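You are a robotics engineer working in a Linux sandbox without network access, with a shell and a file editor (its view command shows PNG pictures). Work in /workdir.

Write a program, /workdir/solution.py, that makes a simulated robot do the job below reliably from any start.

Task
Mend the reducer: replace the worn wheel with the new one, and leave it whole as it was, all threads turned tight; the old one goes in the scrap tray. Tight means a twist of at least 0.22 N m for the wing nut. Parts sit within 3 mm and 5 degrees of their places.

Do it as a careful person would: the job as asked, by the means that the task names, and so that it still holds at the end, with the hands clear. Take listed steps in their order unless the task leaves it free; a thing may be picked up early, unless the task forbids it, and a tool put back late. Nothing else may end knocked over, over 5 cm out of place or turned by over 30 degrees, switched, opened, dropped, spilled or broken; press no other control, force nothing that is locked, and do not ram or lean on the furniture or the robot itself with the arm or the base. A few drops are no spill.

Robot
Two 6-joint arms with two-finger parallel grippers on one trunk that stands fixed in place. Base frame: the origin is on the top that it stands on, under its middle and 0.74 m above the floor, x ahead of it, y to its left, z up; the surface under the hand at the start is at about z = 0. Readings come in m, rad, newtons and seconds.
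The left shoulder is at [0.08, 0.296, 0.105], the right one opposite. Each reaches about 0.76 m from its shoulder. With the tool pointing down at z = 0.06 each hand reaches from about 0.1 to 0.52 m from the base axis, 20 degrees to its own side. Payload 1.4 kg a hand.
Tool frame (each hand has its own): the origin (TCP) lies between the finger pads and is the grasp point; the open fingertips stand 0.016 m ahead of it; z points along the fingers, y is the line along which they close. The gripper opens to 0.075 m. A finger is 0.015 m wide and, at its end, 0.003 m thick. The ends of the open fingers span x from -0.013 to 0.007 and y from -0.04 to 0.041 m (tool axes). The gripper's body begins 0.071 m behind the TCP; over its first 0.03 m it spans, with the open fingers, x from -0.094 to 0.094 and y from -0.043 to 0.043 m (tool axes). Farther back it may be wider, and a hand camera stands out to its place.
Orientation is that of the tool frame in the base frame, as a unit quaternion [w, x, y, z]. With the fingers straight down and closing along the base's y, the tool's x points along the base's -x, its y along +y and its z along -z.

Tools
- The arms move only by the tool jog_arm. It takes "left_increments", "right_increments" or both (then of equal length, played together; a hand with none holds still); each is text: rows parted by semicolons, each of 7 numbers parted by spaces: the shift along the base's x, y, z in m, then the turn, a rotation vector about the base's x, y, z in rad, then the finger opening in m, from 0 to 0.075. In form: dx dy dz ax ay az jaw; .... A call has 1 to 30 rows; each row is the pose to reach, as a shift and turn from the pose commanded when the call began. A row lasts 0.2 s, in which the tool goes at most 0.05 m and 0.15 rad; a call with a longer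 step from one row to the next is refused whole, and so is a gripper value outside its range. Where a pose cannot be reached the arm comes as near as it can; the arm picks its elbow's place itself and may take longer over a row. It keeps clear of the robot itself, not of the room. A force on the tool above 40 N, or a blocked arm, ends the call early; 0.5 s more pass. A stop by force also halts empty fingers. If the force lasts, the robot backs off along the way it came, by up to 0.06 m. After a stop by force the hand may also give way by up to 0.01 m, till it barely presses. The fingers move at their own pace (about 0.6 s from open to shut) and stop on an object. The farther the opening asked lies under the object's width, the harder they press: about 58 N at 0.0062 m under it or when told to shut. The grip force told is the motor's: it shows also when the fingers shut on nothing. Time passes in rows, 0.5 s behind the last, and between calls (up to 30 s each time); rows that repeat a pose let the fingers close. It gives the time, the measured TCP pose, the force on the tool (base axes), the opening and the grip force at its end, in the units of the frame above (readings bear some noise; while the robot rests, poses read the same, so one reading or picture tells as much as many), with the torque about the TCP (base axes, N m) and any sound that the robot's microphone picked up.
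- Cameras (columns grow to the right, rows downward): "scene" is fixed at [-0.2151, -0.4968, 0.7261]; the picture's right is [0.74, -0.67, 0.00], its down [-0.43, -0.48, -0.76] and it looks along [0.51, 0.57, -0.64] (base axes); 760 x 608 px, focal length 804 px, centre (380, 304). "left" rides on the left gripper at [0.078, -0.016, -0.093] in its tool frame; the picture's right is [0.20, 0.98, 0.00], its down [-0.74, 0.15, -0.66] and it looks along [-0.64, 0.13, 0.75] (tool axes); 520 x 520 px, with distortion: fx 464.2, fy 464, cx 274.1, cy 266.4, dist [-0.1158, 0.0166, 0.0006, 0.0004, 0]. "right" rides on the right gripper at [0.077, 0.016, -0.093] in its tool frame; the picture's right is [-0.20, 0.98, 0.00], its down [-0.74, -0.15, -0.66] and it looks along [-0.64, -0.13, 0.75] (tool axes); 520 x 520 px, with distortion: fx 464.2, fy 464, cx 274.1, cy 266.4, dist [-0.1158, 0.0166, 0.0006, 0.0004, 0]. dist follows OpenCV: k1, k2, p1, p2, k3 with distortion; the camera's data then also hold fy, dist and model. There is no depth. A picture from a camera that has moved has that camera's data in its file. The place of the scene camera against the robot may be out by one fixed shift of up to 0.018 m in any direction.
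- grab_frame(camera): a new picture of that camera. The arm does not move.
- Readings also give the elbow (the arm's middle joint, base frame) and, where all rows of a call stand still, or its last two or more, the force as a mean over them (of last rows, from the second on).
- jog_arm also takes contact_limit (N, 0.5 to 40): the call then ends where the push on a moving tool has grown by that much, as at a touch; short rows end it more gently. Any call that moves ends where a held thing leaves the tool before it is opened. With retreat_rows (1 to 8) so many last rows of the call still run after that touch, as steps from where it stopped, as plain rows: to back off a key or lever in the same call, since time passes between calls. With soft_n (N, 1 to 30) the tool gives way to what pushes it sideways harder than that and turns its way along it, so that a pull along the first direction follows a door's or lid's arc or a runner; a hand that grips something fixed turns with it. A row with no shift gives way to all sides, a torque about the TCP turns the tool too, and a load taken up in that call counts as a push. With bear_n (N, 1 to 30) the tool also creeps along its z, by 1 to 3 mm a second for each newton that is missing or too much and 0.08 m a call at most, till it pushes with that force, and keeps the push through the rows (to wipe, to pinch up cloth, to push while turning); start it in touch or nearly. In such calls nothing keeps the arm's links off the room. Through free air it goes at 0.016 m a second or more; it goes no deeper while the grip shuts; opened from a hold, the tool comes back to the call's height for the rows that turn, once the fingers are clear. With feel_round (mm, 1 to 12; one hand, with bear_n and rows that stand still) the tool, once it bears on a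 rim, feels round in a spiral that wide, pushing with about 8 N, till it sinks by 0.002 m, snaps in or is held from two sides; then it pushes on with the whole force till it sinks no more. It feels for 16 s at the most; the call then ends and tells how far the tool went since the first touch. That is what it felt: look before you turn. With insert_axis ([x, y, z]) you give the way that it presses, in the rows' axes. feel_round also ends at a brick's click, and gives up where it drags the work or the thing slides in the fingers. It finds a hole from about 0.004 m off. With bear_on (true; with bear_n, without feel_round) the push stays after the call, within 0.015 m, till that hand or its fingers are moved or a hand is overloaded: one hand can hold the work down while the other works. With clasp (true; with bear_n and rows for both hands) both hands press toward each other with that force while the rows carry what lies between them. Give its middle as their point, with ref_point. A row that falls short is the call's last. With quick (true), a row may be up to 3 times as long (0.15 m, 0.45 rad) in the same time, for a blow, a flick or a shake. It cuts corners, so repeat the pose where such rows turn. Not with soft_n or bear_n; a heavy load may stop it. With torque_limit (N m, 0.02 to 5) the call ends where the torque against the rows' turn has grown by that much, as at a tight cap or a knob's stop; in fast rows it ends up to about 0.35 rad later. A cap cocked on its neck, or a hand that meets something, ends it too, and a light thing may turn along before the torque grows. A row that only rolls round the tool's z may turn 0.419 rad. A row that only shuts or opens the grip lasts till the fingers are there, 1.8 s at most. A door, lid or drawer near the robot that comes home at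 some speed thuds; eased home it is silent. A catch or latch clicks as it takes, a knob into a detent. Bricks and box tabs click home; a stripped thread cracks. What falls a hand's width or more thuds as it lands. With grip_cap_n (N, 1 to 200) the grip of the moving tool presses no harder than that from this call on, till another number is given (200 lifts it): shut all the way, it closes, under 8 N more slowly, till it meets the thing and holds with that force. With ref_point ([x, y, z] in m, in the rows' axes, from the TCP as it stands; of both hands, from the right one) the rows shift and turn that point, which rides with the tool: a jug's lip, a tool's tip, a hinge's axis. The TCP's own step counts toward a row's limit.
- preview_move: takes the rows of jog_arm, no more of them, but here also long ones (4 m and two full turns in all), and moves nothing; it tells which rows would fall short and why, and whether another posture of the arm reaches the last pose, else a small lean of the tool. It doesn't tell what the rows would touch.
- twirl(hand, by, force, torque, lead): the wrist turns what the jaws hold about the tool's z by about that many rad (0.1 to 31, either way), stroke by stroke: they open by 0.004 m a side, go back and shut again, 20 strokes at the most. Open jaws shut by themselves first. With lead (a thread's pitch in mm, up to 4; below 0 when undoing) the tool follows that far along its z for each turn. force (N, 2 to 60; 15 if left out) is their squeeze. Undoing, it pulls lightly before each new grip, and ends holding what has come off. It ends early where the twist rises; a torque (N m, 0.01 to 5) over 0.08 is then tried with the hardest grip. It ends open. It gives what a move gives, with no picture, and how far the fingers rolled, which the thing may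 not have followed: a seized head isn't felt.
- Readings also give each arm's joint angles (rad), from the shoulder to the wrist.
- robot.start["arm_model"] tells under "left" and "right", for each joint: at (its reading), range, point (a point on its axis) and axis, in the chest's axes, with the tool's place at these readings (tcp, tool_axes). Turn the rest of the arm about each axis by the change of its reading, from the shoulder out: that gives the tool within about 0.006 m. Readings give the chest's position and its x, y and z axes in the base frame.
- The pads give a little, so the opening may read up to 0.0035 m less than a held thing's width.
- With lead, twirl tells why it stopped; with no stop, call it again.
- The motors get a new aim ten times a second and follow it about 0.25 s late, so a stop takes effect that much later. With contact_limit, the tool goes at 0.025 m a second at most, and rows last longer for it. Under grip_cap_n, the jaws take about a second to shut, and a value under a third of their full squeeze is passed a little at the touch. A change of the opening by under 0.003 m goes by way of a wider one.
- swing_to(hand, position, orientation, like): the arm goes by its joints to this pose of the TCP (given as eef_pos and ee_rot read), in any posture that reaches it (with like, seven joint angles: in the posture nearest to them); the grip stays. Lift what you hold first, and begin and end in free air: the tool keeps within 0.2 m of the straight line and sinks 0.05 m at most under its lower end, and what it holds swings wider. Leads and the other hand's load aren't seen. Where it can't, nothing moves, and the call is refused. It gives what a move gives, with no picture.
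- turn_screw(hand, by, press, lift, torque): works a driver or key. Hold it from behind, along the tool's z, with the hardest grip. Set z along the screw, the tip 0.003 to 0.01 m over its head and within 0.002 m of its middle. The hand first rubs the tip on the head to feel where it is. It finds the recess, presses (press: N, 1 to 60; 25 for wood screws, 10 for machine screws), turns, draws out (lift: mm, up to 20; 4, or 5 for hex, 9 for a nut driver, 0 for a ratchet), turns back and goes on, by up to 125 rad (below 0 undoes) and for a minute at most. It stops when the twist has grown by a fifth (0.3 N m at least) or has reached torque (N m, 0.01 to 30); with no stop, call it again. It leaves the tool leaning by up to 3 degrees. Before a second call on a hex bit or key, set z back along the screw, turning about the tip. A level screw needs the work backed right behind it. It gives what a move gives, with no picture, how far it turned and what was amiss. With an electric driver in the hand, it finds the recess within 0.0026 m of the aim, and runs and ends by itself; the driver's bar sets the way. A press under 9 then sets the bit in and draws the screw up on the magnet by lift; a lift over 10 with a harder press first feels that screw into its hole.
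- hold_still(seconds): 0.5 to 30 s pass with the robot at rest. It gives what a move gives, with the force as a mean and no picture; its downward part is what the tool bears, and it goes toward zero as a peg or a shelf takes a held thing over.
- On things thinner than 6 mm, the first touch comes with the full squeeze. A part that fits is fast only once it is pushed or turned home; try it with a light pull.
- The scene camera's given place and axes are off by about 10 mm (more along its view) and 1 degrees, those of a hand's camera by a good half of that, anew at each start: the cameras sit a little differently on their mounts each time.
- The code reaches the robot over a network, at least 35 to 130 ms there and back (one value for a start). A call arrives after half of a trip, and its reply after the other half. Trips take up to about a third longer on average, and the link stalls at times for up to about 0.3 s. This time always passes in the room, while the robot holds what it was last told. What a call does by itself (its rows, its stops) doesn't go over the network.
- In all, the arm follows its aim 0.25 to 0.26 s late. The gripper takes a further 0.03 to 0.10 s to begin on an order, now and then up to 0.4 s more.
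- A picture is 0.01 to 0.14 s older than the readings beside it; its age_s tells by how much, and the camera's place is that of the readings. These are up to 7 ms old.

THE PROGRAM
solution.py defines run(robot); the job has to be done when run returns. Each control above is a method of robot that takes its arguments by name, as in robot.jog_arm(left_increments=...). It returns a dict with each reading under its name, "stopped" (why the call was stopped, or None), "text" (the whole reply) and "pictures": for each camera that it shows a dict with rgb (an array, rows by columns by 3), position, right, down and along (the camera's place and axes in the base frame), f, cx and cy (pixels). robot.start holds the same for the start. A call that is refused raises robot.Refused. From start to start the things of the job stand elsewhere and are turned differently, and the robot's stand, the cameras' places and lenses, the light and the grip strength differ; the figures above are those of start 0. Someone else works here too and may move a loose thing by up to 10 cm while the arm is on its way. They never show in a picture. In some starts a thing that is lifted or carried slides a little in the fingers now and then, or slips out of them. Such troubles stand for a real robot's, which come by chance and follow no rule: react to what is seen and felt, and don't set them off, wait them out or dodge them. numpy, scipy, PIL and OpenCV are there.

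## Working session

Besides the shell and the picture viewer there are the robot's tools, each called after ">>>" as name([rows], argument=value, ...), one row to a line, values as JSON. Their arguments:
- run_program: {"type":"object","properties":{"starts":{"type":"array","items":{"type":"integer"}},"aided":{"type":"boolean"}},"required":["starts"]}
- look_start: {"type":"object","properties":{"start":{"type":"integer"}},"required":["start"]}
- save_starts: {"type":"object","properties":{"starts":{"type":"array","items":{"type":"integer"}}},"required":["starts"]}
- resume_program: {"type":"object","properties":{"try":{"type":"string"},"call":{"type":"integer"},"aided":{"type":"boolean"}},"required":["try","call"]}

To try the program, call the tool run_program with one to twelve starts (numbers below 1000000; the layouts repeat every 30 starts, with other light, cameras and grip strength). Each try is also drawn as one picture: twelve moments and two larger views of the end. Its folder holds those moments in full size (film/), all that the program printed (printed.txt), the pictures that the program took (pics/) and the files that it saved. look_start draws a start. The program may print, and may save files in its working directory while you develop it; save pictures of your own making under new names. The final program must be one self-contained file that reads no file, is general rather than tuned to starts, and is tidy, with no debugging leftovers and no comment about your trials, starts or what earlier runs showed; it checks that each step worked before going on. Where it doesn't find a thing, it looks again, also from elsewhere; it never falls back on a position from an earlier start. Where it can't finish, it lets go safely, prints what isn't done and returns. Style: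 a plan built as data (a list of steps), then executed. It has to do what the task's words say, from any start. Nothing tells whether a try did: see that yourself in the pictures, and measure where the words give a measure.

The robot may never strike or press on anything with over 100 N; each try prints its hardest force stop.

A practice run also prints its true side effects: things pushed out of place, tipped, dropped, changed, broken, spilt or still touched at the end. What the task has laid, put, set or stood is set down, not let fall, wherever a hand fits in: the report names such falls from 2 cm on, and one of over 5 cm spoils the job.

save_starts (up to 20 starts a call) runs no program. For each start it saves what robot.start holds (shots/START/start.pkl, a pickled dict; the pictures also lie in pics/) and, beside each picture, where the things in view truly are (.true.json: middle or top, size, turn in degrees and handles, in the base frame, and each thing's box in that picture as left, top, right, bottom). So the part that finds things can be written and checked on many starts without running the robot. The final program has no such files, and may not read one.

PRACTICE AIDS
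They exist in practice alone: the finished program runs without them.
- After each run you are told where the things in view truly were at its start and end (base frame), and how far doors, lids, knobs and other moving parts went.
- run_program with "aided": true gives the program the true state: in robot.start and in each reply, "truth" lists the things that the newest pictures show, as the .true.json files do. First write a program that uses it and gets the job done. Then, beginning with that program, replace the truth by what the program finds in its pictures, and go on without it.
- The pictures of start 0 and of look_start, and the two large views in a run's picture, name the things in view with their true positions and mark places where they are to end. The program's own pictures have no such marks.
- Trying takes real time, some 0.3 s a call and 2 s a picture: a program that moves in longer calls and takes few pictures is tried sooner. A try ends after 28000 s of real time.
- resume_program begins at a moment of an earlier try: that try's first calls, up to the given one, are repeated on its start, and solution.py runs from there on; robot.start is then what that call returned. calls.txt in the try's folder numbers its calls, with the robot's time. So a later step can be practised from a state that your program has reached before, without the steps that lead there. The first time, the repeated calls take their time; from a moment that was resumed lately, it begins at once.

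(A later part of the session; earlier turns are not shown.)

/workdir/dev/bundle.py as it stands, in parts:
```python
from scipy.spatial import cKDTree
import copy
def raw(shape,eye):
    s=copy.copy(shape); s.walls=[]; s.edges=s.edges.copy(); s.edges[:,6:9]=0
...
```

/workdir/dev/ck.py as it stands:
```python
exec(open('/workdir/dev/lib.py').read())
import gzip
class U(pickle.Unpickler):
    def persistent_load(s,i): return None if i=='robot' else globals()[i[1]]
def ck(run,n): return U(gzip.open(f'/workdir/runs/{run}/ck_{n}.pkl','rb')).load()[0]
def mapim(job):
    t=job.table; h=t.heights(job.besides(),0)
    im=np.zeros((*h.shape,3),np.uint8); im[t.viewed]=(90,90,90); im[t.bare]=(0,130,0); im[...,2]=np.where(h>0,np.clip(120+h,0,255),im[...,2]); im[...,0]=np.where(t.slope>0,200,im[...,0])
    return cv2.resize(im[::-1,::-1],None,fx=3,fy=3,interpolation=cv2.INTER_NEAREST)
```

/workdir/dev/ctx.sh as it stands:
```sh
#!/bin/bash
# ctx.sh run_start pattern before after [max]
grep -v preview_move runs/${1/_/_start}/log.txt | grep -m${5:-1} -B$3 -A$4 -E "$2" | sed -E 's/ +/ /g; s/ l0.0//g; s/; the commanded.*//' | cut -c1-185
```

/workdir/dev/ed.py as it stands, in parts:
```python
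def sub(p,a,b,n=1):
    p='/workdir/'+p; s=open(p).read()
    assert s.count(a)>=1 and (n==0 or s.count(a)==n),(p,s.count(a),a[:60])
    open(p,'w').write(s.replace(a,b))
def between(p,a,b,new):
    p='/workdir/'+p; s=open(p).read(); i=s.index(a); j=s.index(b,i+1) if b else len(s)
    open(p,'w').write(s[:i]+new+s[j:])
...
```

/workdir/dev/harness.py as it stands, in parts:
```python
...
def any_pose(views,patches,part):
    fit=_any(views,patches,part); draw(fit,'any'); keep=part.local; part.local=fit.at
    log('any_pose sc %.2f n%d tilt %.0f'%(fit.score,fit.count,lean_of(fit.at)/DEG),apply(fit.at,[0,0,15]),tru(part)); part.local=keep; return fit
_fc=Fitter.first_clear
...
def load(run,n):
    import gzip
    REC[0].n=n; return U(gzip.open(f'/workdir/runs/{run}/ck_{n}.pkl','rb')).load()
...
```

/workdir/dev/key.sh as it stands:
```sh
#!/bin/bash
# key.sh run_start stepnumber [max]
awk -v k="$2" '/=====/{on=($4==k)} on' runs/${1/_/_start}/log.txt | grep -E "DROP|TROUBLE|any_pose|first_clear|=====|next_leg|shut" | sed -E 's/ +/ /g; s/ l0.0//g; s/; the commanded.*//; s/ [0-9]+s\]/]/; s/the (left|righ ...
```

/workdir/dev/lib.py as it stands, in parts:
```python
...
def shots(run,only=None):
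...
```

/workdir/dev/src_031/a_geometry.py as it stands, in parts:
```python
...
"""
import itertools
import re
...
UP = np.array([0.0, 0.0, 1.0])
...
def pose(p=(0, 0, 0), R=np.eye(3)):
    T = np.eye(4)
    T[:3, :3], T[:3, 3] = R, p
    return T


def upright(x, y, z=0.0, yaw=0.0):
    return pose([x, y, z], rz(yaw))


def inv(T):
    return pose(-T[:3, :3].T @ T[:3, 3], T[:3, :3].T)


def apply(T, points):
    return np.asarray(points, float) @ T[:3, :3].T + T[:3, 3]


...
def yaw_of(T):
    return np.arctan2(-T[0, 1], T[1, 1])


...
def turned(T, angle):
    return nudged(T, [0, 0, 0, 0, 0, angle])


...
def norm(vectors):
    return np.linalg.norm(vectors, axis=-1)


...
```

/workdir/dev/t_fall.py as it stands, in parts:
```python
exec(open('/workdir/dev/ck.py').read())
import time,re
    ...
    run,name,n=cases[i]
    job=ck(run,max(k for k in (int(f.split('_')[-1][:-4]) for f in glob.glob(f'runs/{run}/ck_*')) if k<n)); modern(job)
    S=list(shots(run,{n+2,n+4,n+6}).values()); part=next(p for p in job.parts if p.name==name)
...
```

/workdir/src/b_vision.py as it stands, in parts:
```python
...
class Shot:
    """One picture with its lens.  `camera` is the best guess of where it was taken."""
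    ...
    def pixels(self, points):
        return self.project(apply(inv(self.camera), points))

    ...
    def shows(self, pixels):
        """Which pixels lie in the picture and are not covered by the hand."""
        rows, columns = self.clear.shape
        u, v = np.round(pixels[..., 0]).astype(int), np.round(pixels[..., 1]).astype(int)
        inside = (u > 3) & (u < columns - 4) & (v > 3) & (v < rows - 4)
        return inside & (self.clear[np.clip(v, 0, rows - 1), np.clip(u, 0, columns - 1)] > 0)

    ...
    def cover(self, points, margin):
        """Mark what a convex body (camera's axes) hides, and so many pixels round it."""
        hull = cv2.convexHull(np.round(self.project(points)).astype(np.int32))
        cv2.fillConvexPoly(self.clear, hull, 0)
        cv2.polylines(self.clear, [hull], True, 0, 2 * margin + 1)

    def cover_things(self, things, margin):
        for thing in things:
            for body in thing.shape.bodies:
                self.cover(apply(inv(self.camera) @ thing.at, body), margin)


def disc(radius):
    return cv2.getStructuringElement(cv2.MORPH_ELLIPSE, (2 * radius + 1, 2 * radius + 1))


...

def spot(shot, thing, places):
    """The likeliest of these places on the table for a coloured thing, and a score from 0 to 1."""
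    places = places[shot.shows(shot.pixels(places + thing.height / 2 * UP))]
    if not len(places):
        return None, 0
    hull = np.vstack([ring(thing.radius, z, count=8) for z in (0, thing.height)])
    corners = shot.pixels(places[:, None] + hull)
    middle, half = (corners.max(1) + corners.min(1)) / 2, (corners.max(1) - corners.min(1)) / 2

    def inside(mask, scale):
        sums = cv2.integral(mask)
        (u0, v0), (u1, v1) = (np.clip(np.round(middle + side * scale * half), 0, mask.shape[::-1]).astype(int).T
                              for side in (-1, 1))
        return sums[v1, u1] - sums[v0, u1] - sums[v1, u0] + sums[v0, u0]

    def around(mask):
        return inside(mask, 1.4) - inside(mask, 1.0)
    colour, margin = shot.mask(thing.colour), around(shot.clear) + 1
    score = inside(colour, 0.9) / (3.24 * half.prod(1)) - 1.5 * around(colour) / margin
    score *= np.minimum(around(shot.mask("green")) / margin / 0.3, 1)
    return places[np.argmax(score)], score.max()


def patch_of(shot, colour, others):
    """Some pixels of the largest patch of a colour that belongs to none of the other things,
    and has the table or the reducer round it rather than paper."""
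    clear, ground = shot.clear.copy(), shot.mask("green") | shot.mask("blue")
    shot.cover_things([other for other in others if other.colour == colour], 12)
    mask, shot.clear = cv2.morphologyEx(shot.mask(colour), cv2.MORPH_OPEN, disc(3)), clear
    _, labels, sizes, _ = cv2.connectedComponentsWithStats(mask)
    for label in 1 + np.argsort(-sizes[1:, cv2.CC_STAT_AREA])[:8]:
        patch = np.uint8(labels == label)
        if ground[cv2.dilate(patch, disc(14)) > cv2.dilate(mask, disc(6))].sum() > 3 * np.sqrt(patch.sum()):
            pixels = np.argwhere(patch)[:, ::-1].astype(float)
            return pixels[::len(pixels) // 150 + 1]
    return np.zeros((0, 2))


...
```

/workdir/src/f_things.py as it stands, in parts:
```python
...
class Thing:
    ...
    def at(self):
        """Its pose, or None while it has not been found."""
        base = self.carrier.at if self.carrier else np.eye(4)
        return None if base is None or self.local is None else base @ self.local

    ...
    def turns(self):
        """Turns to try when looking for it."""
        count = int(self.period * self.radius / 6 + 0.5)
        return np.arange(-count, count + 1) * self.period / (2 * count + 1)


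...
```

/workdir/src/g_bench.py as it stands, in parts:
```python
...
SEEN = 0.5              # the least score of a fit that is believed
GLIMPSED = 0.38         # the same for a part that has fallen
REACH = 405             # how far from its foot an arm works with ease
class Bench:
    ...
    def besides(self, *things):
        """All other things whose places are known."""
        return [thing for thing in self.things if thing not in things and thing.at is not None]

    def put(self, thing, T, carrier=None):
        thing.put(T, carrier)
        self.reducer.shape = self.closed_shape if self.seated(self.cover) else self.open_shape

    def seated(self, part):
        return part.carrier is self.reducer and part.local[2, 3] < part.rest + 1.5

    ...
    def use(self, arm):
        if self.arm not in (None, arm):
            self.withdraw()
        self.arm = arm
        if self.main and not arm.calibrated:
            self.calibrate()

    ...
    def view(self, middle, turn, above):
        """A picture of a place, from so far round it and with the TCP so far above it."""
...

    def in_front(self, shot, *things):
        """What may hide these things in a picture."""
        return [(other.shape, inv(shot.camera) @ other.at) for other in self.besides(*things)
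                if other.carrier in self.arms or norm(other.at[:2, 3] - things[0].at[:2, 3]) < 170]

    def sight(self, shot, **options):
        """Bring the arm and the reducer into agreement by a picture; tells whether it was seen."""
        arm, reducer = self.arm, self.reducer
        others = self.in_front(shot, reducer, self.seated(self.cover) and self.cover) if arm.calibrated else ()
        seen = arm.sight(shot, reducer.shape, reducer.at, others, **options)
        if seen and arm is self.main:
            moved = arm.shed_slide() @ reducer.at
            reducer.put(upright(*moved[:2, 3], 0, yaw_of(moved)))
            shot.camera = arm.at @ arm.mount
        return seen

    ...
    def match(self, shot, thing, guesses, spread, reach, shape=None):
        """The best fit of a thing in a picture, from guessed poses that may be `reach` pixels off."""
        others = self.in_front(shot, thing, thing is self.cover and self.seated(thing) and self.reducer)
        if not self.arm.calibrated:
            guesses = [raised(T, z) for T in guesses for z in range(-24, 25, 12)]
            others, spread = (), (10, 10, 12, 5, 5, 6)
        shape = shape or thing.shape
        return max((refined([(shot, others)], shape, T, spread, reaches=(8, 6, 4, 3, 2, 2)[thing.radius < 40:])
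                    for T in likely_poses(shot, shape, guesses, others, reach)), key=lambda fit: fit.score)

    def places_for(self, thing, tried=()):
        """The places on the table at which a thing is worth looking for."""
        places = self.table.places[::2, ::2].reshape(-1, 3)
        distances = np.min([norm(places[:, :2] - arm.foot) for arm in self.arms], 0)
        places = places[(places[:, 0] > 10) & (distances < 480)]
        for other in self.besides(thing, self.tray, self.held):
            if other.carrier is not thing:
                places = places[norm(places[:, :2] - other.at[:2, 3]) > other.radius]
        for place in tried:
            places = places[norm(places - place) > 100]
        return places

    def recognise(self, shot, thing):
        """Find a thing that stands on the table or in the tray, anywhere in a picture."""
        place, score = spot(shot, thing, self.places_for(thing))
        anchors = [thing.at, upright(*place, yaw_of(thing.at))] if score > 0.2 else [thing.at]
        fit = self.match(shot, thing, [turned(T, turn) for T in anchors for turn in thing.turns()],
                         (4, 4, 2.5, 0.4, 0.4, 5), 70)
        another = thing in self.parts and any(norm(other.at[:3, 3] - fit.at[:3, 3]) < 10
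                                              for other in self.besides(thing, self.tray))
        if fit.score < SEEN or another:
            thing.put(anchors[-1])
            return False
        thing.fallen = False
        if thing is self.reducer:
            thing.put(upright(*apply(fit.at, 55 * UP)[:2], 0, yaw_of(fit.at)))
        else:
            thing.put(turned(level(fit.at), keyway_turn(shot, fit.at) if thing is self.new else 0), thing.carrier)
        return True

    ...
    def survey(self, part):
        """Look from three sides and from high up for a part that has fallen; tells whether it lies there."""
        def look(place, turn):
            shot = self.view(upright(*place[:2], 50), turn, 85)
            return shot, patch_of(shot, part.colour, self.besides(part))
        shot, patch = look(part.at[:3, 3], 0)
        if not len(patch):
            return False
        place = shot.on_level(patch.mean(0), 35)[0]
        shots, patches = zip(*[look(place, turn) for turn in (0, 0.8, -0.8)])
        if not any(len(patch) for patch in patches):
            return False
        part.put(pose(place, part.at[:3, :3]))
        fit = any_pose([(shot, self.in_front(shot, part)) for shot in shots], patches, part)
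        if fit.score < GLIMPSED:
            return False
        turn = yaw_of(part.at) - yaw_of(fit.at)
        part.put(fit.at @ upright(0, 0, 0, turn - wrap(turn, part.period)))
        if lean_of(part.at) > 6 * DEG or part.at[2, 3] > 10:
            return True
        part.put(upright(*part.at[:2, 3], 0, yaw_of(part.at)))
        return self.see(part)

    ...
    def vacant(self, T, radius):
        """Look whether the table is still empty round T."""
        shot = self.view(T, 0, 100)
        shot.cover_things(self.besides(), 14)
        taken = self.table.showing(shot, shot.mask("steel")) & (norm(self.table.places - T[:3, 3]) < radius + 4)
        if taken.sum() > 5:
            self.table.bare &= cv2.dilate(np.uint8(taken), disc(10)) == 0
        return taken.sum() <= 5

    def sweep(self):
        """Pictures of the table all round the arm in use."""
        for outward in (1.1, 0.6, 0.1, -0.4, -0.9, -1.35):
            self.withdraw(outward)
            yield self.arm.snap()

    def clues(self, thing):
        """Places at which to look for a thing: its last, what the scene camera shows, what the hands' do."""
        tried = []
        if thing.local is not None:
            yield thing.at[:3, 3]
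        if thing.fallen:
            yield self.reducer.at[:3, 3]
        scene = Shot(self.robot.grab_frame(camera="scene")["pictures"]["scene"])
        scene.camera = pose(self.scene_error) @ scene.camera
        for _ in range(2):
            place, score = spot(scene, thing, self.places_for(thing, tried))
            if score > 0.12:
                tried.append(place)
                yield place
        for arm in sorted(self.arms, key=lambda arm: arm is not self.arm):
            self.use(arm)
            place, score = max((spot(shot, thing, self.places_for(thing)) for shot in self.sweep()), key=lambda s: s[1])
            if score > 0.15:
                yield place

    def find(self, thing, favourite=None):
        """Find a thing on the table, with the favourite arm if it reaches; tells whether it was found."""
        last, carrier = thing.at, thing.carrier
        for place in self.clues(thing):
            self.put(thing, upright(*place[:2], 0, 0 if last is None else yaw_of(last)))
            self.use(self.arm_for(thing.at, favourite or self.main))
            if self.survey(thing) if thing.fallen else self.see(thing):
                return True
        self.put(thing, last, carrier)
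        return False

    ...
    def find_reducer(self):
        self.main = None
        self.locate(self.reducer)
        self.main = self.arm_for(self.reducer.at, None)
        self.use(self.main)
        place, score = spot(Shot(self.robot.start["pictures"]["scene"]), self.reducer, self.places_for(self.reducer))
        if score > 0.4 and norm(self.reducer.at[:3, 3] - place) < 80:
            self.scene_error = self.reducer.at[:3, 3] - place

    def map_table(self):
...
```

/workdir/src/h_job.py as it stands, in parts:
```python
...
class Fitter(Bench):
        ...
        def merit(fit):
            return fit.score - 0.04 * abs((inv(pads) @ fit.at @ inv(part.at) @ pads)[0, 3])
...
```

View /workdir/pics/a.png

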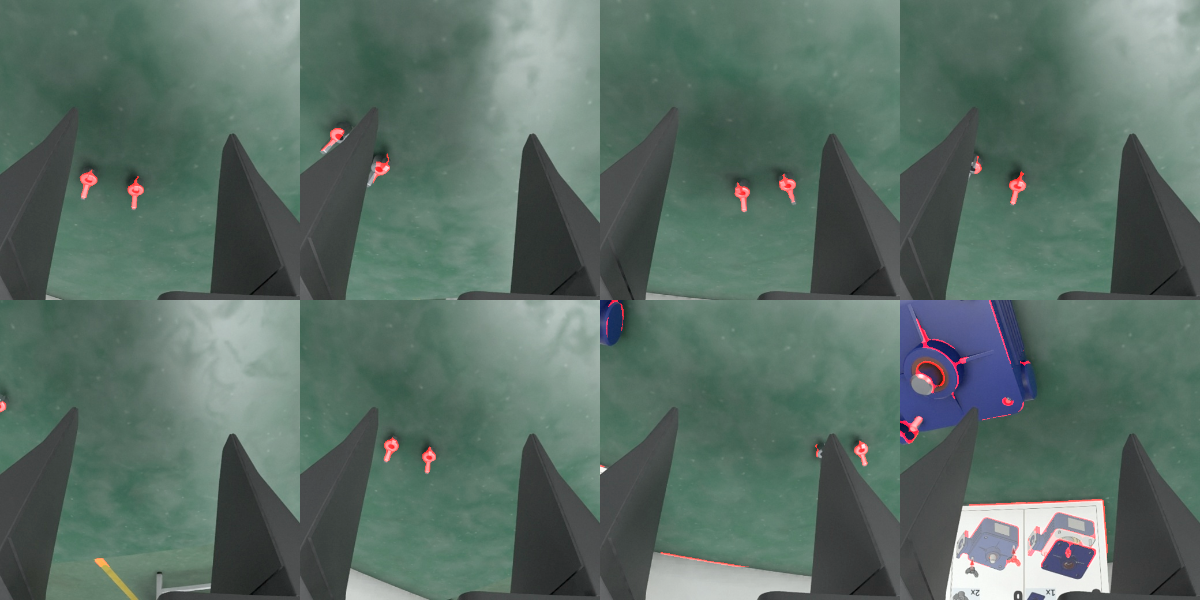

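```bash
cd /workdir; cat dev/ed.py; head -22 src/a_geometry.py; python3 - <<'E'
exec(open('/workdir/dev/ed.py').read())
sub(B,'''    def cover_things(self, things, margin):
        for thing in things:
            for body in thing.shape.bodies:
                self.cover(apply(inv(self.camera) @ thing.at, body), margin)
''','''    def without(self, things, margin):
        """The same picture with these things covered."""
        shot = copy.copy(self)
        shot.clear = self.clear.copy()
        for thing in things:
            for body in thing.shape.bodies:
                shot.cover(apply(inv(self.camera) @ thing.at, body), margin)
        return shot
''')
sub(B,'''    clear, ground = shot.clear.copy(), shot.mask("green") | shot.mask("blue")
    shot.cover_things([other for other in others if other.colour == colour], 12)
    mask, shot.clear = cv2.morphologyEx(shot.mask(colour), cv2.MORPH_OPEN, disc(3)), clear
''','''    mask = shot.without([other for other in others if other.colour == colour], 12).mask(colour)
    mask, ground = cv2.morphologyEx(mask, cv2.MORPH_OPEN, disc(3)), shot.mask("green") | shot.mask("blue")
''')
sub(G,'''        shot = self.view(T, 0, 100)
        shot.cover_things(self.besides(), 14)
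''','''        shot = self.view(T, 0, 100).without(self.besides(), 14)
''')
sub(A,'import itertools','import copy\nimport itertools')
E
grep -n cover_things src/*.py dev/*.py | head
cat > dev/t_spot.py <<'E'
exec(open('/workdir/dev/ck.py').read())
import collections
res=collections.defaultdict(list)
for run in sorted(glob.glob('runs/030_*')+glob.glob('runs/033_*'))[int(sys.argv[1])::2]:
    run=os.path.basename(run); cks=sorted(int(os.path.basename(f)[3:-4]) for f in glob.glob(f'runs/{run}/ck_*'))
    if len(cks)<14: continue
    job=ck('033_start201',533); S=shots(run,set(range(cks[7],cks[13])))
    for n,s in list(S.items())[::2]:
        for t in job.things: t.put(s.things[t.name])
        job.reducer.shape=job.open_shape
        for th in job.nuts+[job.spacer]:
            if th.at[2,3]>5: continue
            s2=s.without(job.besides(th,job.tray),6)
            inview=s2.shows(s.pixels(apply(th.at,th.hull))).mean()
            p,sc=spot(s2,th,job.places_for(th))
            if p is None: continue
            hit=norm(p-th.at[:3,3])<20
            res[th.name[-3:],'hit' if hit else 'miss' if inview>0.9 else 'false'].append(sc)
for k,v in sorted(res.items()): print(k,len(v),np.percentile(v,[0,5,25,50,75,95,100]))
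E
(python3 dev/t_spot.py 0 > /tmp/a & python3 dev/t_spot.py 1; wait; cat /tmp/a)
```

```text
def sub(p,a,b,n=1):
    p='/workdir/'+p; s=open(p).read()
    assert s.count(a)>=1 and (n==0 or s.count(a)==n),(p,s.count(a),a[:60])
    open(p,'w').write(s.replace(a,b))
def between(p,a,b,new):
    p='/workdir/'+p; s=open(p).read(); i=s.index(a); j=s.index(b,i+1) if b else len(s)
    open(p,'w').write(s[:i]+new+s[j:])
A,B,C,D,E,F,G,H,I=['src/'+x for x in 'a_geometry.py b_vision.py c_shapes.py d_chain.py e_arm.py f_things.py g_bench.py h_job.py i_run.py'.split()]
"""Change the worn wheel of a worm reducer.

Lengths are in millimetres and angles in radians; metres appear only in the
calls to the robot.  A pose is a 4 x 4 matrix.
"""
import itertools
import re
from collections import namedtuple

import cv2
import numpy as np
from scipy.spatial import ConvexHull
from scipy.spatial.transform import Rotation


# ---------------------------------------------------------------- geometry

DEG = np.pi / 180
UP = np.array([0.0, 0.0, 1.0])
DOWN = np.diag([-1.0, 1.0, -1.0])


('cer', 'false') 216 [0.   0.05 0.13 0.18 0.26 0.38 0.56]
('cer', 'hit') 28 [0.09 0.25 0.33 0.39 0.48 0.68 0.76]
('cer', 'miss') 2 [0.36 0.37 0.37 0.38 0.39 0.4  0.4 ]
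('nut', 'false') 791 [0.   0.01 0.07 0.1  0.17 0.25 0.6 ]
('nut', 'hit') 57 [0.05 0.07 0.15 0.2  0.24 0.35 0.38]
('nut', 'miss') 4 [0.15 0.15 0.16 0.22 0.3  0.35 0.36]
('cer', 'false') 165 [0.   0.03 0.12 0.18 0.29 0.44 0.59]
('cer', 'hit') 57 [0.2  0.23 0.28 0.37 0.49 0.59 0.67]
('cer', 'miss') 1 [0.43 0.43 0.43 0.43 0.43 0.43 0.43]
('nut', 'false') 766 [0.   0.   0.06 0.1  0.15 0.3  0.58]
('nut', 'hit') 50 [0.06 0.08 0.19 0.2  0.23 0.34 0.39]
('nut', 'miss') 2 [0.   0.01 0.05 0.1  0.15 0.19 0.2 ]
```

```bash
cd /workdir; rm -rf dev/src_033; cp -r src dev/src_033; python3 - <<'E'
exec(open('/workdir/dev/ed.py').read())
sub(B,'''def spot(shot, thing, places):
    """The likeliest of these places on the table for a coloured thing, and a score from 0 to 1."""
    places = places[shot.shows(shot.pixels(places + thing.height / 2 * UP))]
    if not len(places):
        return None, 0
''','''def distinct(scored, apart, count):
    """The best few of some (score, place), of which no two are nearer than `apart`."""
    best = []
    for score, place in sorted(scored, key=lambda pair: -pair[0]):
        if len(best) < count and all(norm(place - other) > apart for _, other in best):
            best.append((score, place))
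    return best


def likely_places(shot, thing, places):
    """The likeliest of these places on the table for a coloured thing, as (score, place)."""
    places = places[shot.shows(shot.pixels(places + thing.height / 2 * UP))]
''')
sub(B,'''    return places[np.argmax(score)], score.max()
''','''    return distinct(zip(score[score > 0.07], places[score > 0.07]), thing.radius + 40, 3)
''')
sub(G,'''    def in_front(self, shot, *things):
        """What may hide these things in a picture."""
        return [(other.shape, inv(shot.camera) @ other.at) for other in self.besides(*things)
                if other.carrier in self.arms or norm(other.at[:2, 3] - things[0].at[:2, 3]) < 170]
''','''    def in_front(self, shot, T, *things):
        """What may hide these things in a picture, if they are near T."""
        return [(other.shape, inv(shot.camera) @ other.at) for other in self.besides(*things)
                if other.carrier in self.arms or norm(other.at[:2, 3] - T[:2, 3]) < 170]
''')
sub(G,'''        others = self.in_front(shot, reducer, self.seated(self.cover) and self.cover) if arm.calibrated else ()
        seen = arm.sight(shot, reducer.shape, reducer.at, others, **options)
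''','''        others = self.in_front(shot, reducer.at, reducer, self.seated(self.cover) and self.cover)
        seen = arm.sight(shot, reducer.shape, reducer.at, others if arm.calibrated else (), **options)
''')
sub(G,"self.in_front(shot, thing, thing is self.cover","self.in_front(shot, guesses[0], thing, thing is self.cover")
sub(G,"self.in_front(shot, part))","self.in_front(shot, part.at, part))")
between(G,'    def places_for','        thing.fallen = False\n        if thing is self.reducer','''    def spots(self, shot, thing):
        """The places within reach at which a picture shows the colour of a thing, as (score, place)."""
        others = [other for other in self.besides(thing, self.tray) if other.carrier is not thing]
        places = self.table.places[::2, ::2].reshape(-1, 3)
        distances = np.min([norm(places[:, :2] - arm.foot) for arm in self.arms], 0)
        places = places[(places[:, 0] > 10) & (distances < 480)]
        return likely_places(shot.without(others, 6), thing, places)

    def standing(self, shot, thing, T, reach):
        """The best fit of a thing that stands near T, turned in any way.  Its like does not count."""
        fit = self.match(shot, thing, [turned(T, turn) for turn in thing.turns()], (4, 4, 2.5, 0.4, 0.4, 5), reach)
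        if thing in self.parts and any(norm(other.at[:3, 3] - fit.at[:3, 3]) < 10
                                       for other in self.besides(thing, self.tray)):
            fit.score = 0
        return fit

    def recognise(self, shot, thing):
        """Find a thing that stands on the table or in the tray, anywhere in a picture."""
        spots = [(score, upright(*place, yaw_of(thing.at))) for score, place in self.spots(shot, thing)]
        fits = [self.standing(shot, thing, T, thing.radius + 12) for _, T in spots]
        fit = max([self.standing(shot, thing, thing.at, 70), *fits], key=lambda fit: fit.score)
        if fit.score < SEEN:
            if spots and spots[0][0] > 0.2 and thing.colour != "steel":
                thing.put(spots[0][1])
            return False
''')
between(G,'        tried = []\n        if thing.local is not None','    def find(self','''        def merit(shot, place):
            return 0 if thing.fallen else self.standing(shot, thing, upright(*place), thing.radius + 12).score
        if thing.local is not None:
            yield thing.at[:3, 3]
        if thing.fallen:
            yield self.reducer.at[:3, 3]
        scene = Shot(self.robot.grab_frame(camera="scene")["pictures"]["scene"])
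        scene.camera = pose(self.scene_error) @ scene.camera
        if thing.colour != "steel":
            yield from [place for score, place in self.spots(scene, thing)[:2] if score > 0.12]
        for arm in sorted(self.arms, key=lambda arm: arm is not self.arm):
            self.use(arm)
            found = [(score + merit(shot, place), place) for shot in self.sweep() for score, place in self.spots(shot, thing)]
            yield from [place for score, place in distinct(found, 60, 2) if score > 0.15]

''')
sub(G,'''        place, score = spot(Shot(self.robot.start["pictures"]["scene"]), self.reducer, self.places_for(self.reducer))
        if score > 0.4 and norm(self.reducer.at[:3, 3] - place) < 80:
            self.scene_error = self.reducer.at[:3, 3] - place
''','''        for score, place in self.spots(Shot(self.robot.start["pictures"]["scene"]), self.reducer)[:1]:
            if score > 0.4 and norm(self.reducer.at[:3, 3] - place) < 80:
                self.scene_error = self.reducer.at[:3, 3] - place
''')
E
grep -n "spot(\|places_for" src/*.py dev/*.py | head
cat > dev/t_spot.py <<'E'
exec(open('/workdir/dev/ck.py').read())
import collections,time
res=collections.defaultdict(list); t0=time.time(); N=0
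for run in sorted(glob.glob('runs/030_*')+glob.glob('runs/033_*'))[int(sys.argv[1])::2]:
    run=os.path.basename(run); cks=sorted(int(os.path.basename(f)[3:-4]) for f in glob.glob(f'runs/{run}/ck_*'))
    if len(cks)<14: continue
    job=ck('033_start201',533); S=shots(run,set(range(cks[7],cks[13]+30)))
    for n,s in list(S.items())[::5]:
        for t in job.things: t.put(s.things[t.name])
        job.reducer.shape=job.open_shape
        for th in job.nuts+[job.spacer]:
            if th.at[2,3]>5: continue
            inview=s.without(job.besides(th,job.tray),6).shows(s.pixels(apply(th.at,th.hull))).mean()
            hit=False
            for sc,p in job.spots(s,th):
                f=job.standing(s,th,upright(*p),th.radius+12); N+=1
                ok=norm(f.at[:3,3]-th.at[:3,3])<15; hit|=ok
                res[th.name[-3:],'hit' if ok else 'false'].append(f.score)
                if not ok and f.score>0.5: print(run,n,th.name,'%.2f n%d'%(f.score,f.count),f.at[:3,3],th.at[:3,3])
            if inview>0.9 and not hit: print('miss',run,n,th.name)
for k,v in sorted(res.items()): print(k,len(v),np.percentile(v,[0,5,25,50,75,95,100]))
print((time.time()-t0)/N)
E
export OMP_NUM_THREADS=1; (timeout 550 python3 dev/t_spot.py 0 > /tmp/a & timeout 550 python3 dev/t_spot.py 1 | tail -30; wait; tail -30 /tmp/a)
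```

```text
dev/t_spot.py:15:            p,sc=spot(s2,th,job.places_for(th))
033_start198 460 spacer 0.62 n84 [ 248.97 -530.27   -0.12] [329.77 396.62   1.77]
033_start198 460 spacer 0.63 n84 [ 274.34 -528.95   -0.02] [329.77 396.62   1.77]
033_start202 217 first wing nut 0.51 n124 [ 256.24 -197.85   -1.3 ] [268.15 335.66   0.08]
033_start202 217 second wing nut 0.51 n124 [ 256.24 -197.85   -1.3 ] [239.9  412.44  -0.03]
033_start202 271 first wing nut 0.51 n111 [ 296.93 -108.8     0.48] [268.15 335.66   0.08]
033_start202 271 second wing nut 0.51 n111 [ 296.93 -108.8     0.48] [239.9  412.44  -0.03]
033_start202 354 first wing nut 0.52 n109 [ 264.79 -111.71    0.37] [268.15 335.66   0.08]
033_start202 354 second wing nut 0.52 n109 [ 264.79 -111.71    0.37] [239.9  412.44  -0.03]
033_start202 480 first wing nut 0.59 n97 [543.75  77.54   1.33] [268.15 335.66   0.08]
033_start202 480 second wing nut 0.59 n97 [543.75  77.54   1.33] [239.9  412.44  -0.03]
033_start202 735 first wing nut 0.88 n120 [145.16 448.05   0.24] [268.15 335.66   0.08]
033_start202 735 second wing nut 0.88 n120 [145.16 448.05   0.24] [239.9  412.44  -0.03]
miss 033_start202 735 second wing nut
miss 033_start202 841 second wing nut
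033_start204 287 first wing nut 0.59 n70 [ 140.71 -166.32    0.82] [158.61 488.07   2.53]
033_start204 287 second wing nut 0.59 n70 [ 140.71 -166.32    0.82] [230.99 540.03   3.07]
033_start204 287 spacer 0.56 n29 [ 142.46 -175.49   -0.93] [163.72 579.46   3.93]
033_start204 326 first wing nut 0.61 n101 [714.94 425.69   4.06] [158.61 488.07   2.53]
033_start204 326 second wing nut 0.61 n101 [714.94 425.69   4.06] [230.99 540.03   3.07]
033_start204 326 spacer 0.53 n84 [594.27 441.62   0.88] [163.72 579.46   3.93]
033_start204 376 first wing nut 0.58 n122 [ 91.   307.55   0.16] [158.61 488.07   2.53]
033_start204 376 second wing nut 0.58 n122 [ 91.   307.55   0.16] [230.99 540.03   3.07]
033_start213 229 first wing nut 0.51 n55 [259.18  12.18  -0.12] [174.16 475.72   1.61]
033_start213 229 second wing nut 0.51 n55 [259.18  12.18  -0.12] [171.71 561.53   3.01]
033_start213 623 second wing nut 0.59 n61 [136.54 -87.7    0.49] [171.71 561.53   3.01]
('cer', 'false') 214 [0.   0.09 0.2  0.27 0.35 0.44 0.63]
('cer', 'hit') 18 [0.78 0.82 0.87 0.89 0.9  0.94 0.97]
('nut', 'false') 484 [0.   0.25 0.31 0.38 0.43 0.54 0.88]
('nut', 'hit') 43 [0.33 0.48 0.79 0.8  0.83 0.87 0.9 ]
0.05035266983022175
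033_start190 699 first wing nut 0.79 n117 [277.76 389.57   0.32] [227.54 419.99   0.82]
033_start190 699 second wing nut 0.80 n117 [277.82 389.7    0.19] [319.04 427.9    1.29]
033_start190 774 first wing nut 0.76 n122 [277.6  389.93   0.35] [227.54 419.99   0.82]
033_start190 774 second wing nut 0.75 n122 [277.57 389.88   0.42] [319.04 427.9    1.29]
033_start190 819 first wing nut 0.54 n23 [ 284.71 -139.81   -0.6 ] [227.54 419.99   0.82]
033_start190 819 second wing nut 0.54 n23 [ 284.71 -139.81   -0.6 ] [319.04 427.9    1.29]
miss 033_start190 859 first wing nut
033_start196 259 first wing nut 0.55 n60 [ 215.   -136.61   -0.39] [111.32 503.53   0.01]
033_start196 259 second wing nut 0.55 n60 [ 215.   -136.61   -0.39] [171.66 577.05   1.22]
033_start196 533 first wing nut 0.57 n31 [ 218.99 -167.07   -0.12] [111.32 503.53   0.01]
033_start196 533 second wing nut 0.57 n31 [ 218.99 -167.07   -0.12] [171.66 577.05   1.22]
033_start196 547 first wing nut 0.60 n30 [ 284.82 -181.76    0.23] [111.32 503.53   0.01]
033_start196 547 second wing nut 0.60 n30 [ 284.82 -181.76    0.23] [171.66 577.05   1.22]
033_start201 262 first wing nut 0.52 n44 [ 236.61 -111.68    0.17] [234.93 415.62  -0.06]
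033_start201 262 second wing nut 0.52 n44 [ 236.61 -111.68    0.17] [327.02 423.72   0.38]
033_start201 438 first wing nut 0.51 n53 [195.8  -81.26  -0.4 ] [234.93 415.62  -0.06]
033_start201 438 second wing nut 0.51 n53 [195.8  -81.26  -0.4 ] [327.02 423.72   0.38]
033_start201 475 first wing nut 0.65 n74 [307.56 461.78   0.25] [234.93 415.62  -0.06]
033_start201 475 second wing nut 0.65 n74 [307.56 461.78   0.25] [327.02 423.72   0.38]
miss 033_start201 544 first wing nut
miss 033_start201 554 first wing nut
033_start205 348 first wing nut 0.58 n50 [ 219.68 -137.22   -0.42] [238.94 416.62   0.52]
033_start205 348 second wing nut 0.58 n50 [ 219.68 -137.22   -0.42] [323.47 423.95   1.36]
033_start205 370 first wing nut 0.64 n39 [ 221.82 -137.6     0.01] [238.94 416.62   0.52]
033_start205 370 second wing nut 0.64 n39 [ 221.82 -137.6     0.01] [323.47 423.95   1.36]
('cer', 'false') 168 [0.   0.05 0.2  0.28 0.35 0.46 0.93]
('cer', 'hit') 24 [0.01 0.47 0.81 0.87 0.9  0.93 0.95]
('nut', 'false') 446 [0.   0.23 0.3  0.35 0.41 0.57 0.8 ]
('nut', 'hit') 33 [0.55 0.72 0.75 0.8  0.82 0.86 0.89]
0.05296696031857532
```

```bash
cd /workdir; python3 - <<'E'
exec(open('/workdir/dev/ed.py').read())
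sub(G,'''        fit = max([self.standing(shot, thing, thing.at, 70), *fits], key=lambda fit: fit.score)
''','''        fit = max([self.standing(shot, thing, thing.at, 70)] + [fit for fit in fits if fit.score > PLAIN],
                  key=lambda fit: fit.score)
''')
sub(G,'''GLIMPSED = 0.38 ''','''PLAIN = 0.66            # the same for a thing that is not where it was expected
GLIMPSED = 0.38 ''')
E
dev/key.sh 033_203 9 14;  dev/key.sh 033_203 10 40
```

```text
[270] ===== 9 put the worn wheel in the scrap tray
[278] next_leg cost 0.0 grip 300 goal [112. 4. 0.] y-20.0 None worn wheel [223.6 54.8 18.1] y1.2
[286] shut left hand [223.9 55.3 51.2] y-58.6 l0.1 w 29.5 calls 1 worn wheel [223.5 54.5 18.1] y1.2
[297] DROP worn wheel 65.48418676679003 row 5 61 74
[298] !!!! TROUBLE test drop
[315] any_pose sc 0.53 n726 tilt 88 [ 53.3 -15.2 29.1] TRUE [64 -25 -13] y-107.0 l90
[331] first_clear hand [ 60.2 -18.7 36.6] y-16.1 l15.6 w 60.5 cost 1.70 of best 0.78 part tilt 100
[341] !!!! TROUBLE the right hand does not get to its place
[486] ===== 10 fit the new wheel
[514] next_leg new wheel [ 65.2 158.7 -0.6] y45.1
[514] !!!! TROUBLE no arm can move the new wheel
[522] next_leg new wheel [ 66. 158.3 -4.1] y94.1
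[522] !!!! TROUBLE no arm can move the new wheel
[530] next_leg new wheel [ 65.3 158.8 -0.7] y153.0
[530] !!!! TROUBLE no arm can move the new wheel
[538] next_leg new wheel [ 66. 159.1 -3. ] y153.7
[538] !!!! TROUBLE no arm can move the new wheel
[546] next_leg new wheel [ 65.8 158.8 -3.1] y165.9
[546] !!!! TROUBLE no arm can move the new wheel
[554] next_leg new wheel [ 65.6 158.4 -0.3] y45.0
[554] !!!! TROUBLE no arm can move the new wheel
[562] next_leg new wheel [ 65.1 158.4 -0.1] y45.0
[562] !!!! TROUBLE no arm can move the new wheel
```

```bash
cd /workdir; grep "new wheel" runs/033_start203/log.txt | grep TRUE | sed -E 's/ +/ /g' | cut -c1-140 | head -3; dev/ctx.sh 033_203 'does not get to its place' 4 12; head -c 900 runs/033_start203/printed.txt; ls runs/033_start203/film | head -20; grep -E "^23 " layouts.txt | cut -c1-400
```

```text
[49 63s] recognise True sc 0.71/0.54/0.58 n218 new wheel [ 65.2 158. -0.2] y45.1 l0.0 TRUE [63 155 0] y44.0 l0
[491 597s] recognise False sc 0.00/0.00/0.00 n0 new wheel [ 65.2 158. 0. ] y45.1 l0.0 TRUE [63 155 0] y44.0 l0
[493 598s] recognise False sc 0.00/0.00/0.00 n0 new wheel [ 65.2 158. 0. ] y45.1 l0.0 TRUE [63 155 0] y44.0 l0
[335 515s] travel right hand [ 64.3 -23.7 60.8] y-16.4 l15.7 w 75.0 calls 4
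[339 518s] ! jog_arm: right hand out of reach, approached as far as the arm can: row 1 (row 1: the arm would meet the robot's body; short by 0.006 m and 0.0 rad)
[340 519s] ! jog_arm: right hand out of reach, approached as far as the arm can: row 1 (row 1: the arm would meet the robot's body; short by 0.019 m and 0.035 rad)
[341 519s] ! jog_arm: right hand out of reach, approached as far as the arm can: row 1 (row 1: the arm would meet the robot's body; short by 0.02 m and 0.035 rad)
[341 519s] !!!! TROUBLE the right hand does not get to its place
[341 519s] recover ...
[343 521s] ! jog_arm: right hand out of reach, approached as far as the arm can: row 1 (row 1: the arm would meet the robot's body; short by 0.022 m and 0.105 rad)
[343 521s] travel right hand [ 55.9 -16.2 50.7] y-16.1 l16.5 w 75.0 calls 1
[343 521s] recover 
[343 521s] find scrap tray ...
[344 522s] ! jog_arm: right hand out of reach, approached as far as the arm can: row 1 (row 1: the arm would meet the robot's body; short by 0.022 m and 0.105 rad)
[344 522s] travel right hand [ 55.9 -16.2 50.7] y-16.1 l16.5 w 75.0 calls 1
[345 522s] recognise False sc 0.00/0.00/0.00 n0 scrap tray [ 251.8 -181.7 0. ] y46.6 TRUE [254 -185 0] y46.0 l0
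[346 523s] ! jog_arm: right hand out of reach, approached as far as the arm can: row 1 (row 1: the arm would meet the robot's body; short by 0.022 m and 0.105 rad)
[346 523s] travel right hand [ 55.8 -16.2 50.7] y-16.2 l16.5 w 75.0 calls 1
[347 523s] recognise False sc 0.00/0.00/0.00 n0 scrap tray [ 251.8 -181.7 0. ] y46.6 TRUE [254 -185 0] y46.0 l0
[348 524s] ! jog_arm: right hand out of reach, approached as far as the arm can: row 1 (row 1: the arm would meet the robot's body; short by 0.021 m and 0.105 rad)
take off the second wing nut: the left arm was stopped: stopped in row 2 (left hand): the held thing left the tool; the commanded pose is now the measured one
take off the cover: test drop
put the worn wheel in the scrap tray: test drop
put the worn wheel in the scrap tray: the right hand does not get to its place
put the worn wheel in the scrap tray: row 1 steps farther than a row can; nothing moved
put the worn wheel in the scrap tray: row 1 steps farther than a row can; nothing moved
put the worn wheel in the scrap tray: row 1 steps farther than a row can; nothing moved
put the worn wheel in the scrap tray: row 1 steps farther than a row can; nothing moved
put the worn wheel in the scrap tray: row 1 steps farther than a row can; nothing moved
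SKIPPED
fit the new wheel: no arm can move the new wheel
fit the new wheel: no arm can move the new wheel
fit the new wheel: no arm can move the00_0s.png
01_20s.png
02_59s.png
03_85s.png
04_131s.png
05_173s.png
06_241s.png
07_304s.png
08_431s.png
09_525s.png
10_601s.png
11_656s.png
23 L [0.3961, 0.2961, 0.1237] R [0.3923, -0.2956, 0.1274] cam [-0.4196  0.7321  0.8285] [-0.0001, -0.0, 0.1049]
```

```bash
cd /workdir; grep -E "^\[(50[6-9]|51[0-4]) " runs/033_start203/log.txt | cut -c1-260; python3 - <<'E'
import json,glob
for s in range(30):
    f=glob.glob(f'/workdir/shots/{s}/pics/*scene*.true.json')
    if not f: continue
    d=json.load(open(f[0])); d=d if isinstance(d,list) else d.get('things',d)
    g=lambda n:next(('%4.0f %4.0f'%(t['centre'][0]*1000,t['centre'][1]*1000) for t in d if t['name']==n),'   ?    ?')
    print(s,g('keyed shaft'),'|',g('new wheel'),'|',g('scrap tray'),end='     ' if s%2==0 else '\n')
E
```

```text
[507 614s]  travel  left hand [168.1 164.4 145.4] y-51.6 l0.5 w 75.0 calls 1
[509 616s]  travel  left hand [ 99.6 130.3 145.8] y-76.9 l0.4 w 75.0 calls 1
[511 618s]  travel  left hand [ 86.5 148.4  78.9] y-80.3 l1.1 w 75.0 calls 1
[512 618s]  recognise True sc 0.79/0.59/0.62 n218 new wheel [ 65.2 158.7  -0.6] y45.1 l0.0 TRUE [63 155 0] y44.0 l0
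[512 618s] find True new wheel [ 65.2 158.7  -0.6] y45.1 l0.0
[513 618s]  ! preview_move: left hand would fall short: row 3, 4, 8, 9, 10, 11, 12, 13, 14, 15, 16, 17, 18, 19, 20, 21, 22, 23, 24, 25, 26, 27, 28 (row 3: the arm would meet the robot's body; short by 0.03 m and 0.0 rad; no clear posture reaches the last pose 
[514 618s]  ! preview_move: left hand would fall short: row 1, 2, 3, 4, 5, 6, 7, 8, 9, 10, 11, 12, 13, 14, 15, 16, 17, 18, 19, 20, 21, 22, 23, 24, 25, 26 (row 1: the arm would meet the other arm; short by 0.091 m and 0.175 rad; no clear posture reaches the las
[514 618s] next_leg  new wheel [ 65.2 158.7  -0.6] y45.1 l0.0
[514 618s] !!!! TROUBLE no arm can move the new wheel
[514 618s] recover  ...Traceback (most recent call last):
  File "<stdin>", line 7, in <module>
  File "<stdin>", line 6, in <lambda>
  File "<stdin>", line 6, in <genexpr>
KeyError: 'centre'
```

View /workdir/runs/033_start203/film/11_656s.png

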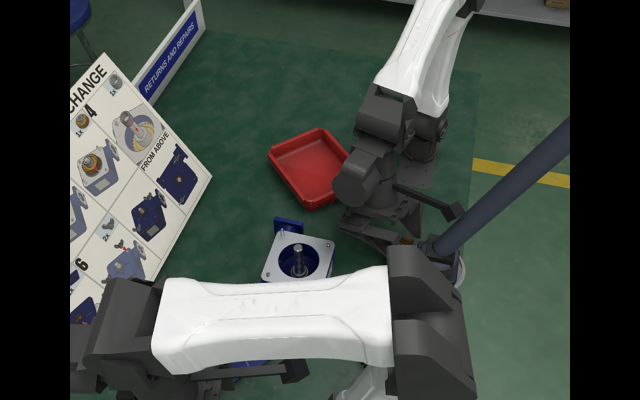

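```bash
cd /workdir; grep -E "^\[(35[0-9]|36[0-9]|37[0-9]) " runs/033_start203/log.txt | grep -v recognise | sed -E 's/ +/ /g; s/out of reach, approached as far as the arm can//' | cut -c1-150 | tail -22; python3 - <<'E'
import pickle,numpy as np
np.set_printoptions(precision=3,suppress=True,linewidth=200)
M=pickle.load(open('/workdir/runs/033_start203/moves.pkl','rb'))
for m in M:
    if m['n'] in (335,338,339,341,343,344,350,356,372,380): print(m['n'],m['side'],m['q'],m['aim'],m['droop'])
E
sed -n '340,345p' runs/033_start203/calls.txt | cut -c1-260
```

```text
[361 530s] ! jog_arm: right hand : row 1 (row 1: the arm would meet the robot's body; short by 0.021 m and 0.105 rad)
[361 530s] travel right hand [ 55.5 -16.1 50.4] y-16.1 l16.6 w 75.0 calls 1
[363 531s] ! jog_arm: right hand : row 1 (row 1: the arm would meet the robot's body; short by 0.021 m and 0.105 rad)
[363 531s] travel right hand [ 55.4 -16.1 50.4] y-16.1 l16.6 w 75.0 calls 1
[365 532s] ! jog_arm: right hand : row 1 (row 1: the arm would meet the robot's body; short by 0.022 m and 0.105 rad)
[365 532s] travel right hand [ 55.4 -16.1 50.4] y-16.1 l16.6 w 75.0 calls 1
[367 532s] ! jog_arm: right hand : row 1 (row 1: the arm would meet the robot's body; short by 0.021 m and 0.105 rad)
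[367 532s] travel right hand [ 55.3 -16.1 50.4] y-16.1 l16.6 w 75.0 calls 1
[369 534s] ! jog_arm: right hand : row 1 (row 1: the arm would meet the robot's body; short by 0.022 m and 0.105 rad)
[370 534s] recover ...
[372 535s] ! jog_arm: right hand : row 1 (row 1: the arm would meet the robot's body; short by 0.022 m and 0.105 rad)
[372 535s] travel right hand [ 55.3 -16. 50.3] y-16.1 l16.6 w 75.0 calls 1
[372 535s] recover 
[372 535s] find scrap tray ...
[373 536s] ! jog_arm: right hand : row 1 (row 1: the arm would meet the robot's body; short by 0.022 m and 0.105 rad)
[373 536s] travel right hand [ 55.3 -16. 50.3] y-16.1 l16.6 w 75.0 calls 1
[375 537s] ! jog_arm: right hand : row 1 (row 1: the arm would meet the robot's body; short by 0.021 m and 0.105 rad)
[375 537s] travel right hand [ 55. -15.9 50.2] y-16.1 l16.6 w 75.0 calls 1
[377 538s] ! jog_arm: right hand : row 1 (row 1: the arm would meet the robot's body; short by 0.022 m and 0.105 rad)
[377 538s] travel right hand [ 55. -15.9 50.2] y-16.1 l16.6 w 75.0 calls 1
[379 539s] ! jog_arm: right hand : row 1 (row 1: the arm would meet the robot's body; short by 0.022 m and 0.105 rad)
[379 539s] travel right hand [ 55. -15.9 50.1] y-16.1 l16.6 w 75.0 calls 1
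335 right [ 1.206 -0.133  2.26   0.899  1.321  1.478] [ 1.21  -0.14   2.243  0.925  1.313  1.462] [-0.002  0.002 -0.007  0.015 -0.001 -0.004]
338 right [ 1.239 -0.093  2.273  0.846  1.306  1.505] [ 1.261 -0.078  2.285  0.84   1.344  1.523] [ 0.003  0.004 -0.004  0.008  0.014  0.   ]
339 right [ 1.239 -0.093  2.273  0.846  1.306  1.505] [ 1.241 -0.089  2.269  0.854  1.32   1.505] [ 0.003  0.004 -0.004  0.008  0.014  0.   ]
341 right [ 1.238 -0.092  2.273  0.846  1.304  1.505] [ 1.241 -0.088  2.269  0.854  1.318  1.505] [ 0.003  0.004 -0.004  0.008  0.014  0.   ]
343 right [ 1.238 -0.092  2.273  0.846  1.304  1.505] [ 1.241 -0.088  2.269  0.853  1.318  1.505] [ 0.003  0.004 -0.004  0.008  0.014  0.   ]
344 right [ 1.238 -0.092  2.273  0.846  1.304  1.505] [ 1.241 -0.088  2.269  0.853  1.318  1.505] [ 0.003  0.004 -0.004  0.008  0.014  0.   ]
350 right [ 1.237 -0.093  2.275  0.843  1.302  1.504] [ 1.24  -0.089  2.271  0.851  1.316  1.504] [ 0.003  0.004 -0.004  0.008  0.014  0.   ]
372 right [ 1.238 -0.093  2.276  0.842  1.301  1.506] [ 1.241 -0.089  2.272  0.849  1.316  1.506] [ 0.003  0.004 -0.004  0.008  0.014  0.   ]
340 518.6 s jog_arm
341 519.3 s jog_arm
342 520.3 s jog_arm
343 521.0 s jog_arm
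344 521.8 s jog_arm
345 521.9 s grab_frame
```

```bash
cd /workdir; dev/ctx.sh 033_202 'finds no footing' 9 1; grep -E "TROUBLE|first_clear" runs/033_start202/log.txt | sed -E 's/ +/ /g; s/; the commanded.*//' | cut -c1-170 | head -22; sed -n '/^def hand_points/,/^$/p' src/c_shapes.py
```

```text
[219 368s] travel left hand [257.7 140.7 80.7] y-82.4 l29.0 w 53.1 calls 1
[223 372s] shut left hand [251.7 129.4 58.1] y-82.3 l29.4 w 37.2 calls 1 cover [249.6 109. 38.5] y-5.3 l52.1
[224 374s] lay_down ...
[225 374s] first_clear hand [283.2 198.8 27.8] y-20.0 l25.0 w 37.2 cost 0.10 of best 0.10 part tilt 0
[225 374s] set_down cover [280. 200. 0.] y50.0 ...
[226 378s] ! jog_arm: the left forearm leant on something, up to 8 N
[226 378s] travel left hand [284. 197.4 42. ] y-20.2 l24.5 w 37.2 calls 1
[227 378s] check_hold sc 0.81/0.81/0.81/0.80/0.81/0.80 n215 local [-8.7 0. 26.6] rot [24.2 -0. ] cover [281.1 198.4 14.2] y49.8 l0.5 TRUE [281 198 13] y-40.0 l1
[228 380s] ! jog_arm: the left forearm leant on something, up to 13 N
[228 380s] !!!! TROUBLE the cover finds no footing
[228 380s] recover ...
[205 344s] !!!! TROUBLE test drop
[218 358s] first_clear hand [253.7 129.9 56.7] y-82.1 l29.1 w 37.2 cost 0.35 of best 0.35 part tilt 25
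[225 374s] first_clear hand [283.2 198.8 27.8] y-20.0 l25.0 w 37.2 cost 0.10 of best 0.10 part tilt 0
[228 380s] !!!! TROUBLE the cover finds no footing
[229 380s] first_clear hand [283.2 198.8 27.8] y-20.0 l25.0 w 37.2 cost 0.10 of best 0.10 part tilt 0
[232 384s] !!!! TROUBLE the cover finds no footing
[233 384s] first_clear hand [283.2 198.8 27.8] y-20.0 l25.0 w 37.2 cost 0.10 of best 0.10 part tilt 0
[236 389s] !!!! TROUBLE the cover finds no footing
[237 389s] first_clear hand [283.2 198.8 27.8] y-20.0 l25.0 w 37.2 cost 0.10 of best 0.10 part tilt 0
[238 392s] !!!! TROUBLE the left arm was stopped: stopped in row 10 (left hand): the arm was blocked (forearm on something outside)
[239 392s] first_clear hand [283.2 198.8 27.8] y-20.0 l25.0 w 37.2 cost 0.10 of best 0.10 part tilt 0
[242 396s] !!!! TROUBLE the cover finds no footing
[243 396s] first_clear hand [283.2 198.8 27.8] y-20.0 l25.0 w 37.2 cost 0.10 of best 0.10 part tilt 0
[316 497s] !!!! TROUBLE test drop
[334 526s] first_clear hand [106.9 8.9 30. ] y134.6 l34.9 w 60.5 cost 2.38 of best 2.22 part tilt 145
[343 541s] first_clear hand [ 145.5 -108.3 35.4] y60.0 l10.0 w 60.5 cost 3.55 of best 3.55 part tilt 135
[344 544s] !!!! TROUBLE the right arm was stopped: stopped in row 15 (right hand): the held thing left the tool
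[361 570s] first_clear hand [121.5 -33.9 28.8] y81.6 l39.1 w 60.5 cost 2.26 of best 2.22 part tilt 140
[370 583s] first_clear hand [ 145.2 -108.9 35.5] y60.0 l5.0 w 60.5 cost 3.54 of best 3.54 part tilt 135
[402 612s] first_clear hand [ 133.9 -126.7 27.4] y25.3 l34.3 w 60.5 cost 2.34 of best 2.21 part tilt 145
[409 623s] first_clear hand [ 145.5 -108.3 35.5] y60.0 l10.0 w 60.5 cost 3.55 of best 3.55 part tilt 135
[440 653s] first_clear hand [ 134. -126.4 26.5] y26.6 l34.9 w 60.5 cost 2.35 of best 2.21 part tilt 145
def hand_points(jaw):
    """Points on the underside of the fingers, the gripper and its camera, and on the wrist, in the tool's axes."""
    fingers = [box(np.linspace(1.2 * (z - TIP) - 8, 6, 8), np.linspace(-1, 1, 7) * (jaw / 2 + thickness), [z])
               for z, thickness in [(TIP, 3), (0, 5.5), (-13, 8), (-25, 13), (-37, 18), (-49, 23)]]
    body = box(np.linspace(-96, 6, 9), np.linspace(-1, 1, 9) * max(43, jaw / 2 + 27), [-60])
    camera = box(np.linspace(20, 125, 8), (-30, -15, 0, 15, 30), [-71])
    return np.vstack([*fingers, body, camera, *[ring(50, z, count=8) for z in (-140, -210, -280)]])
```

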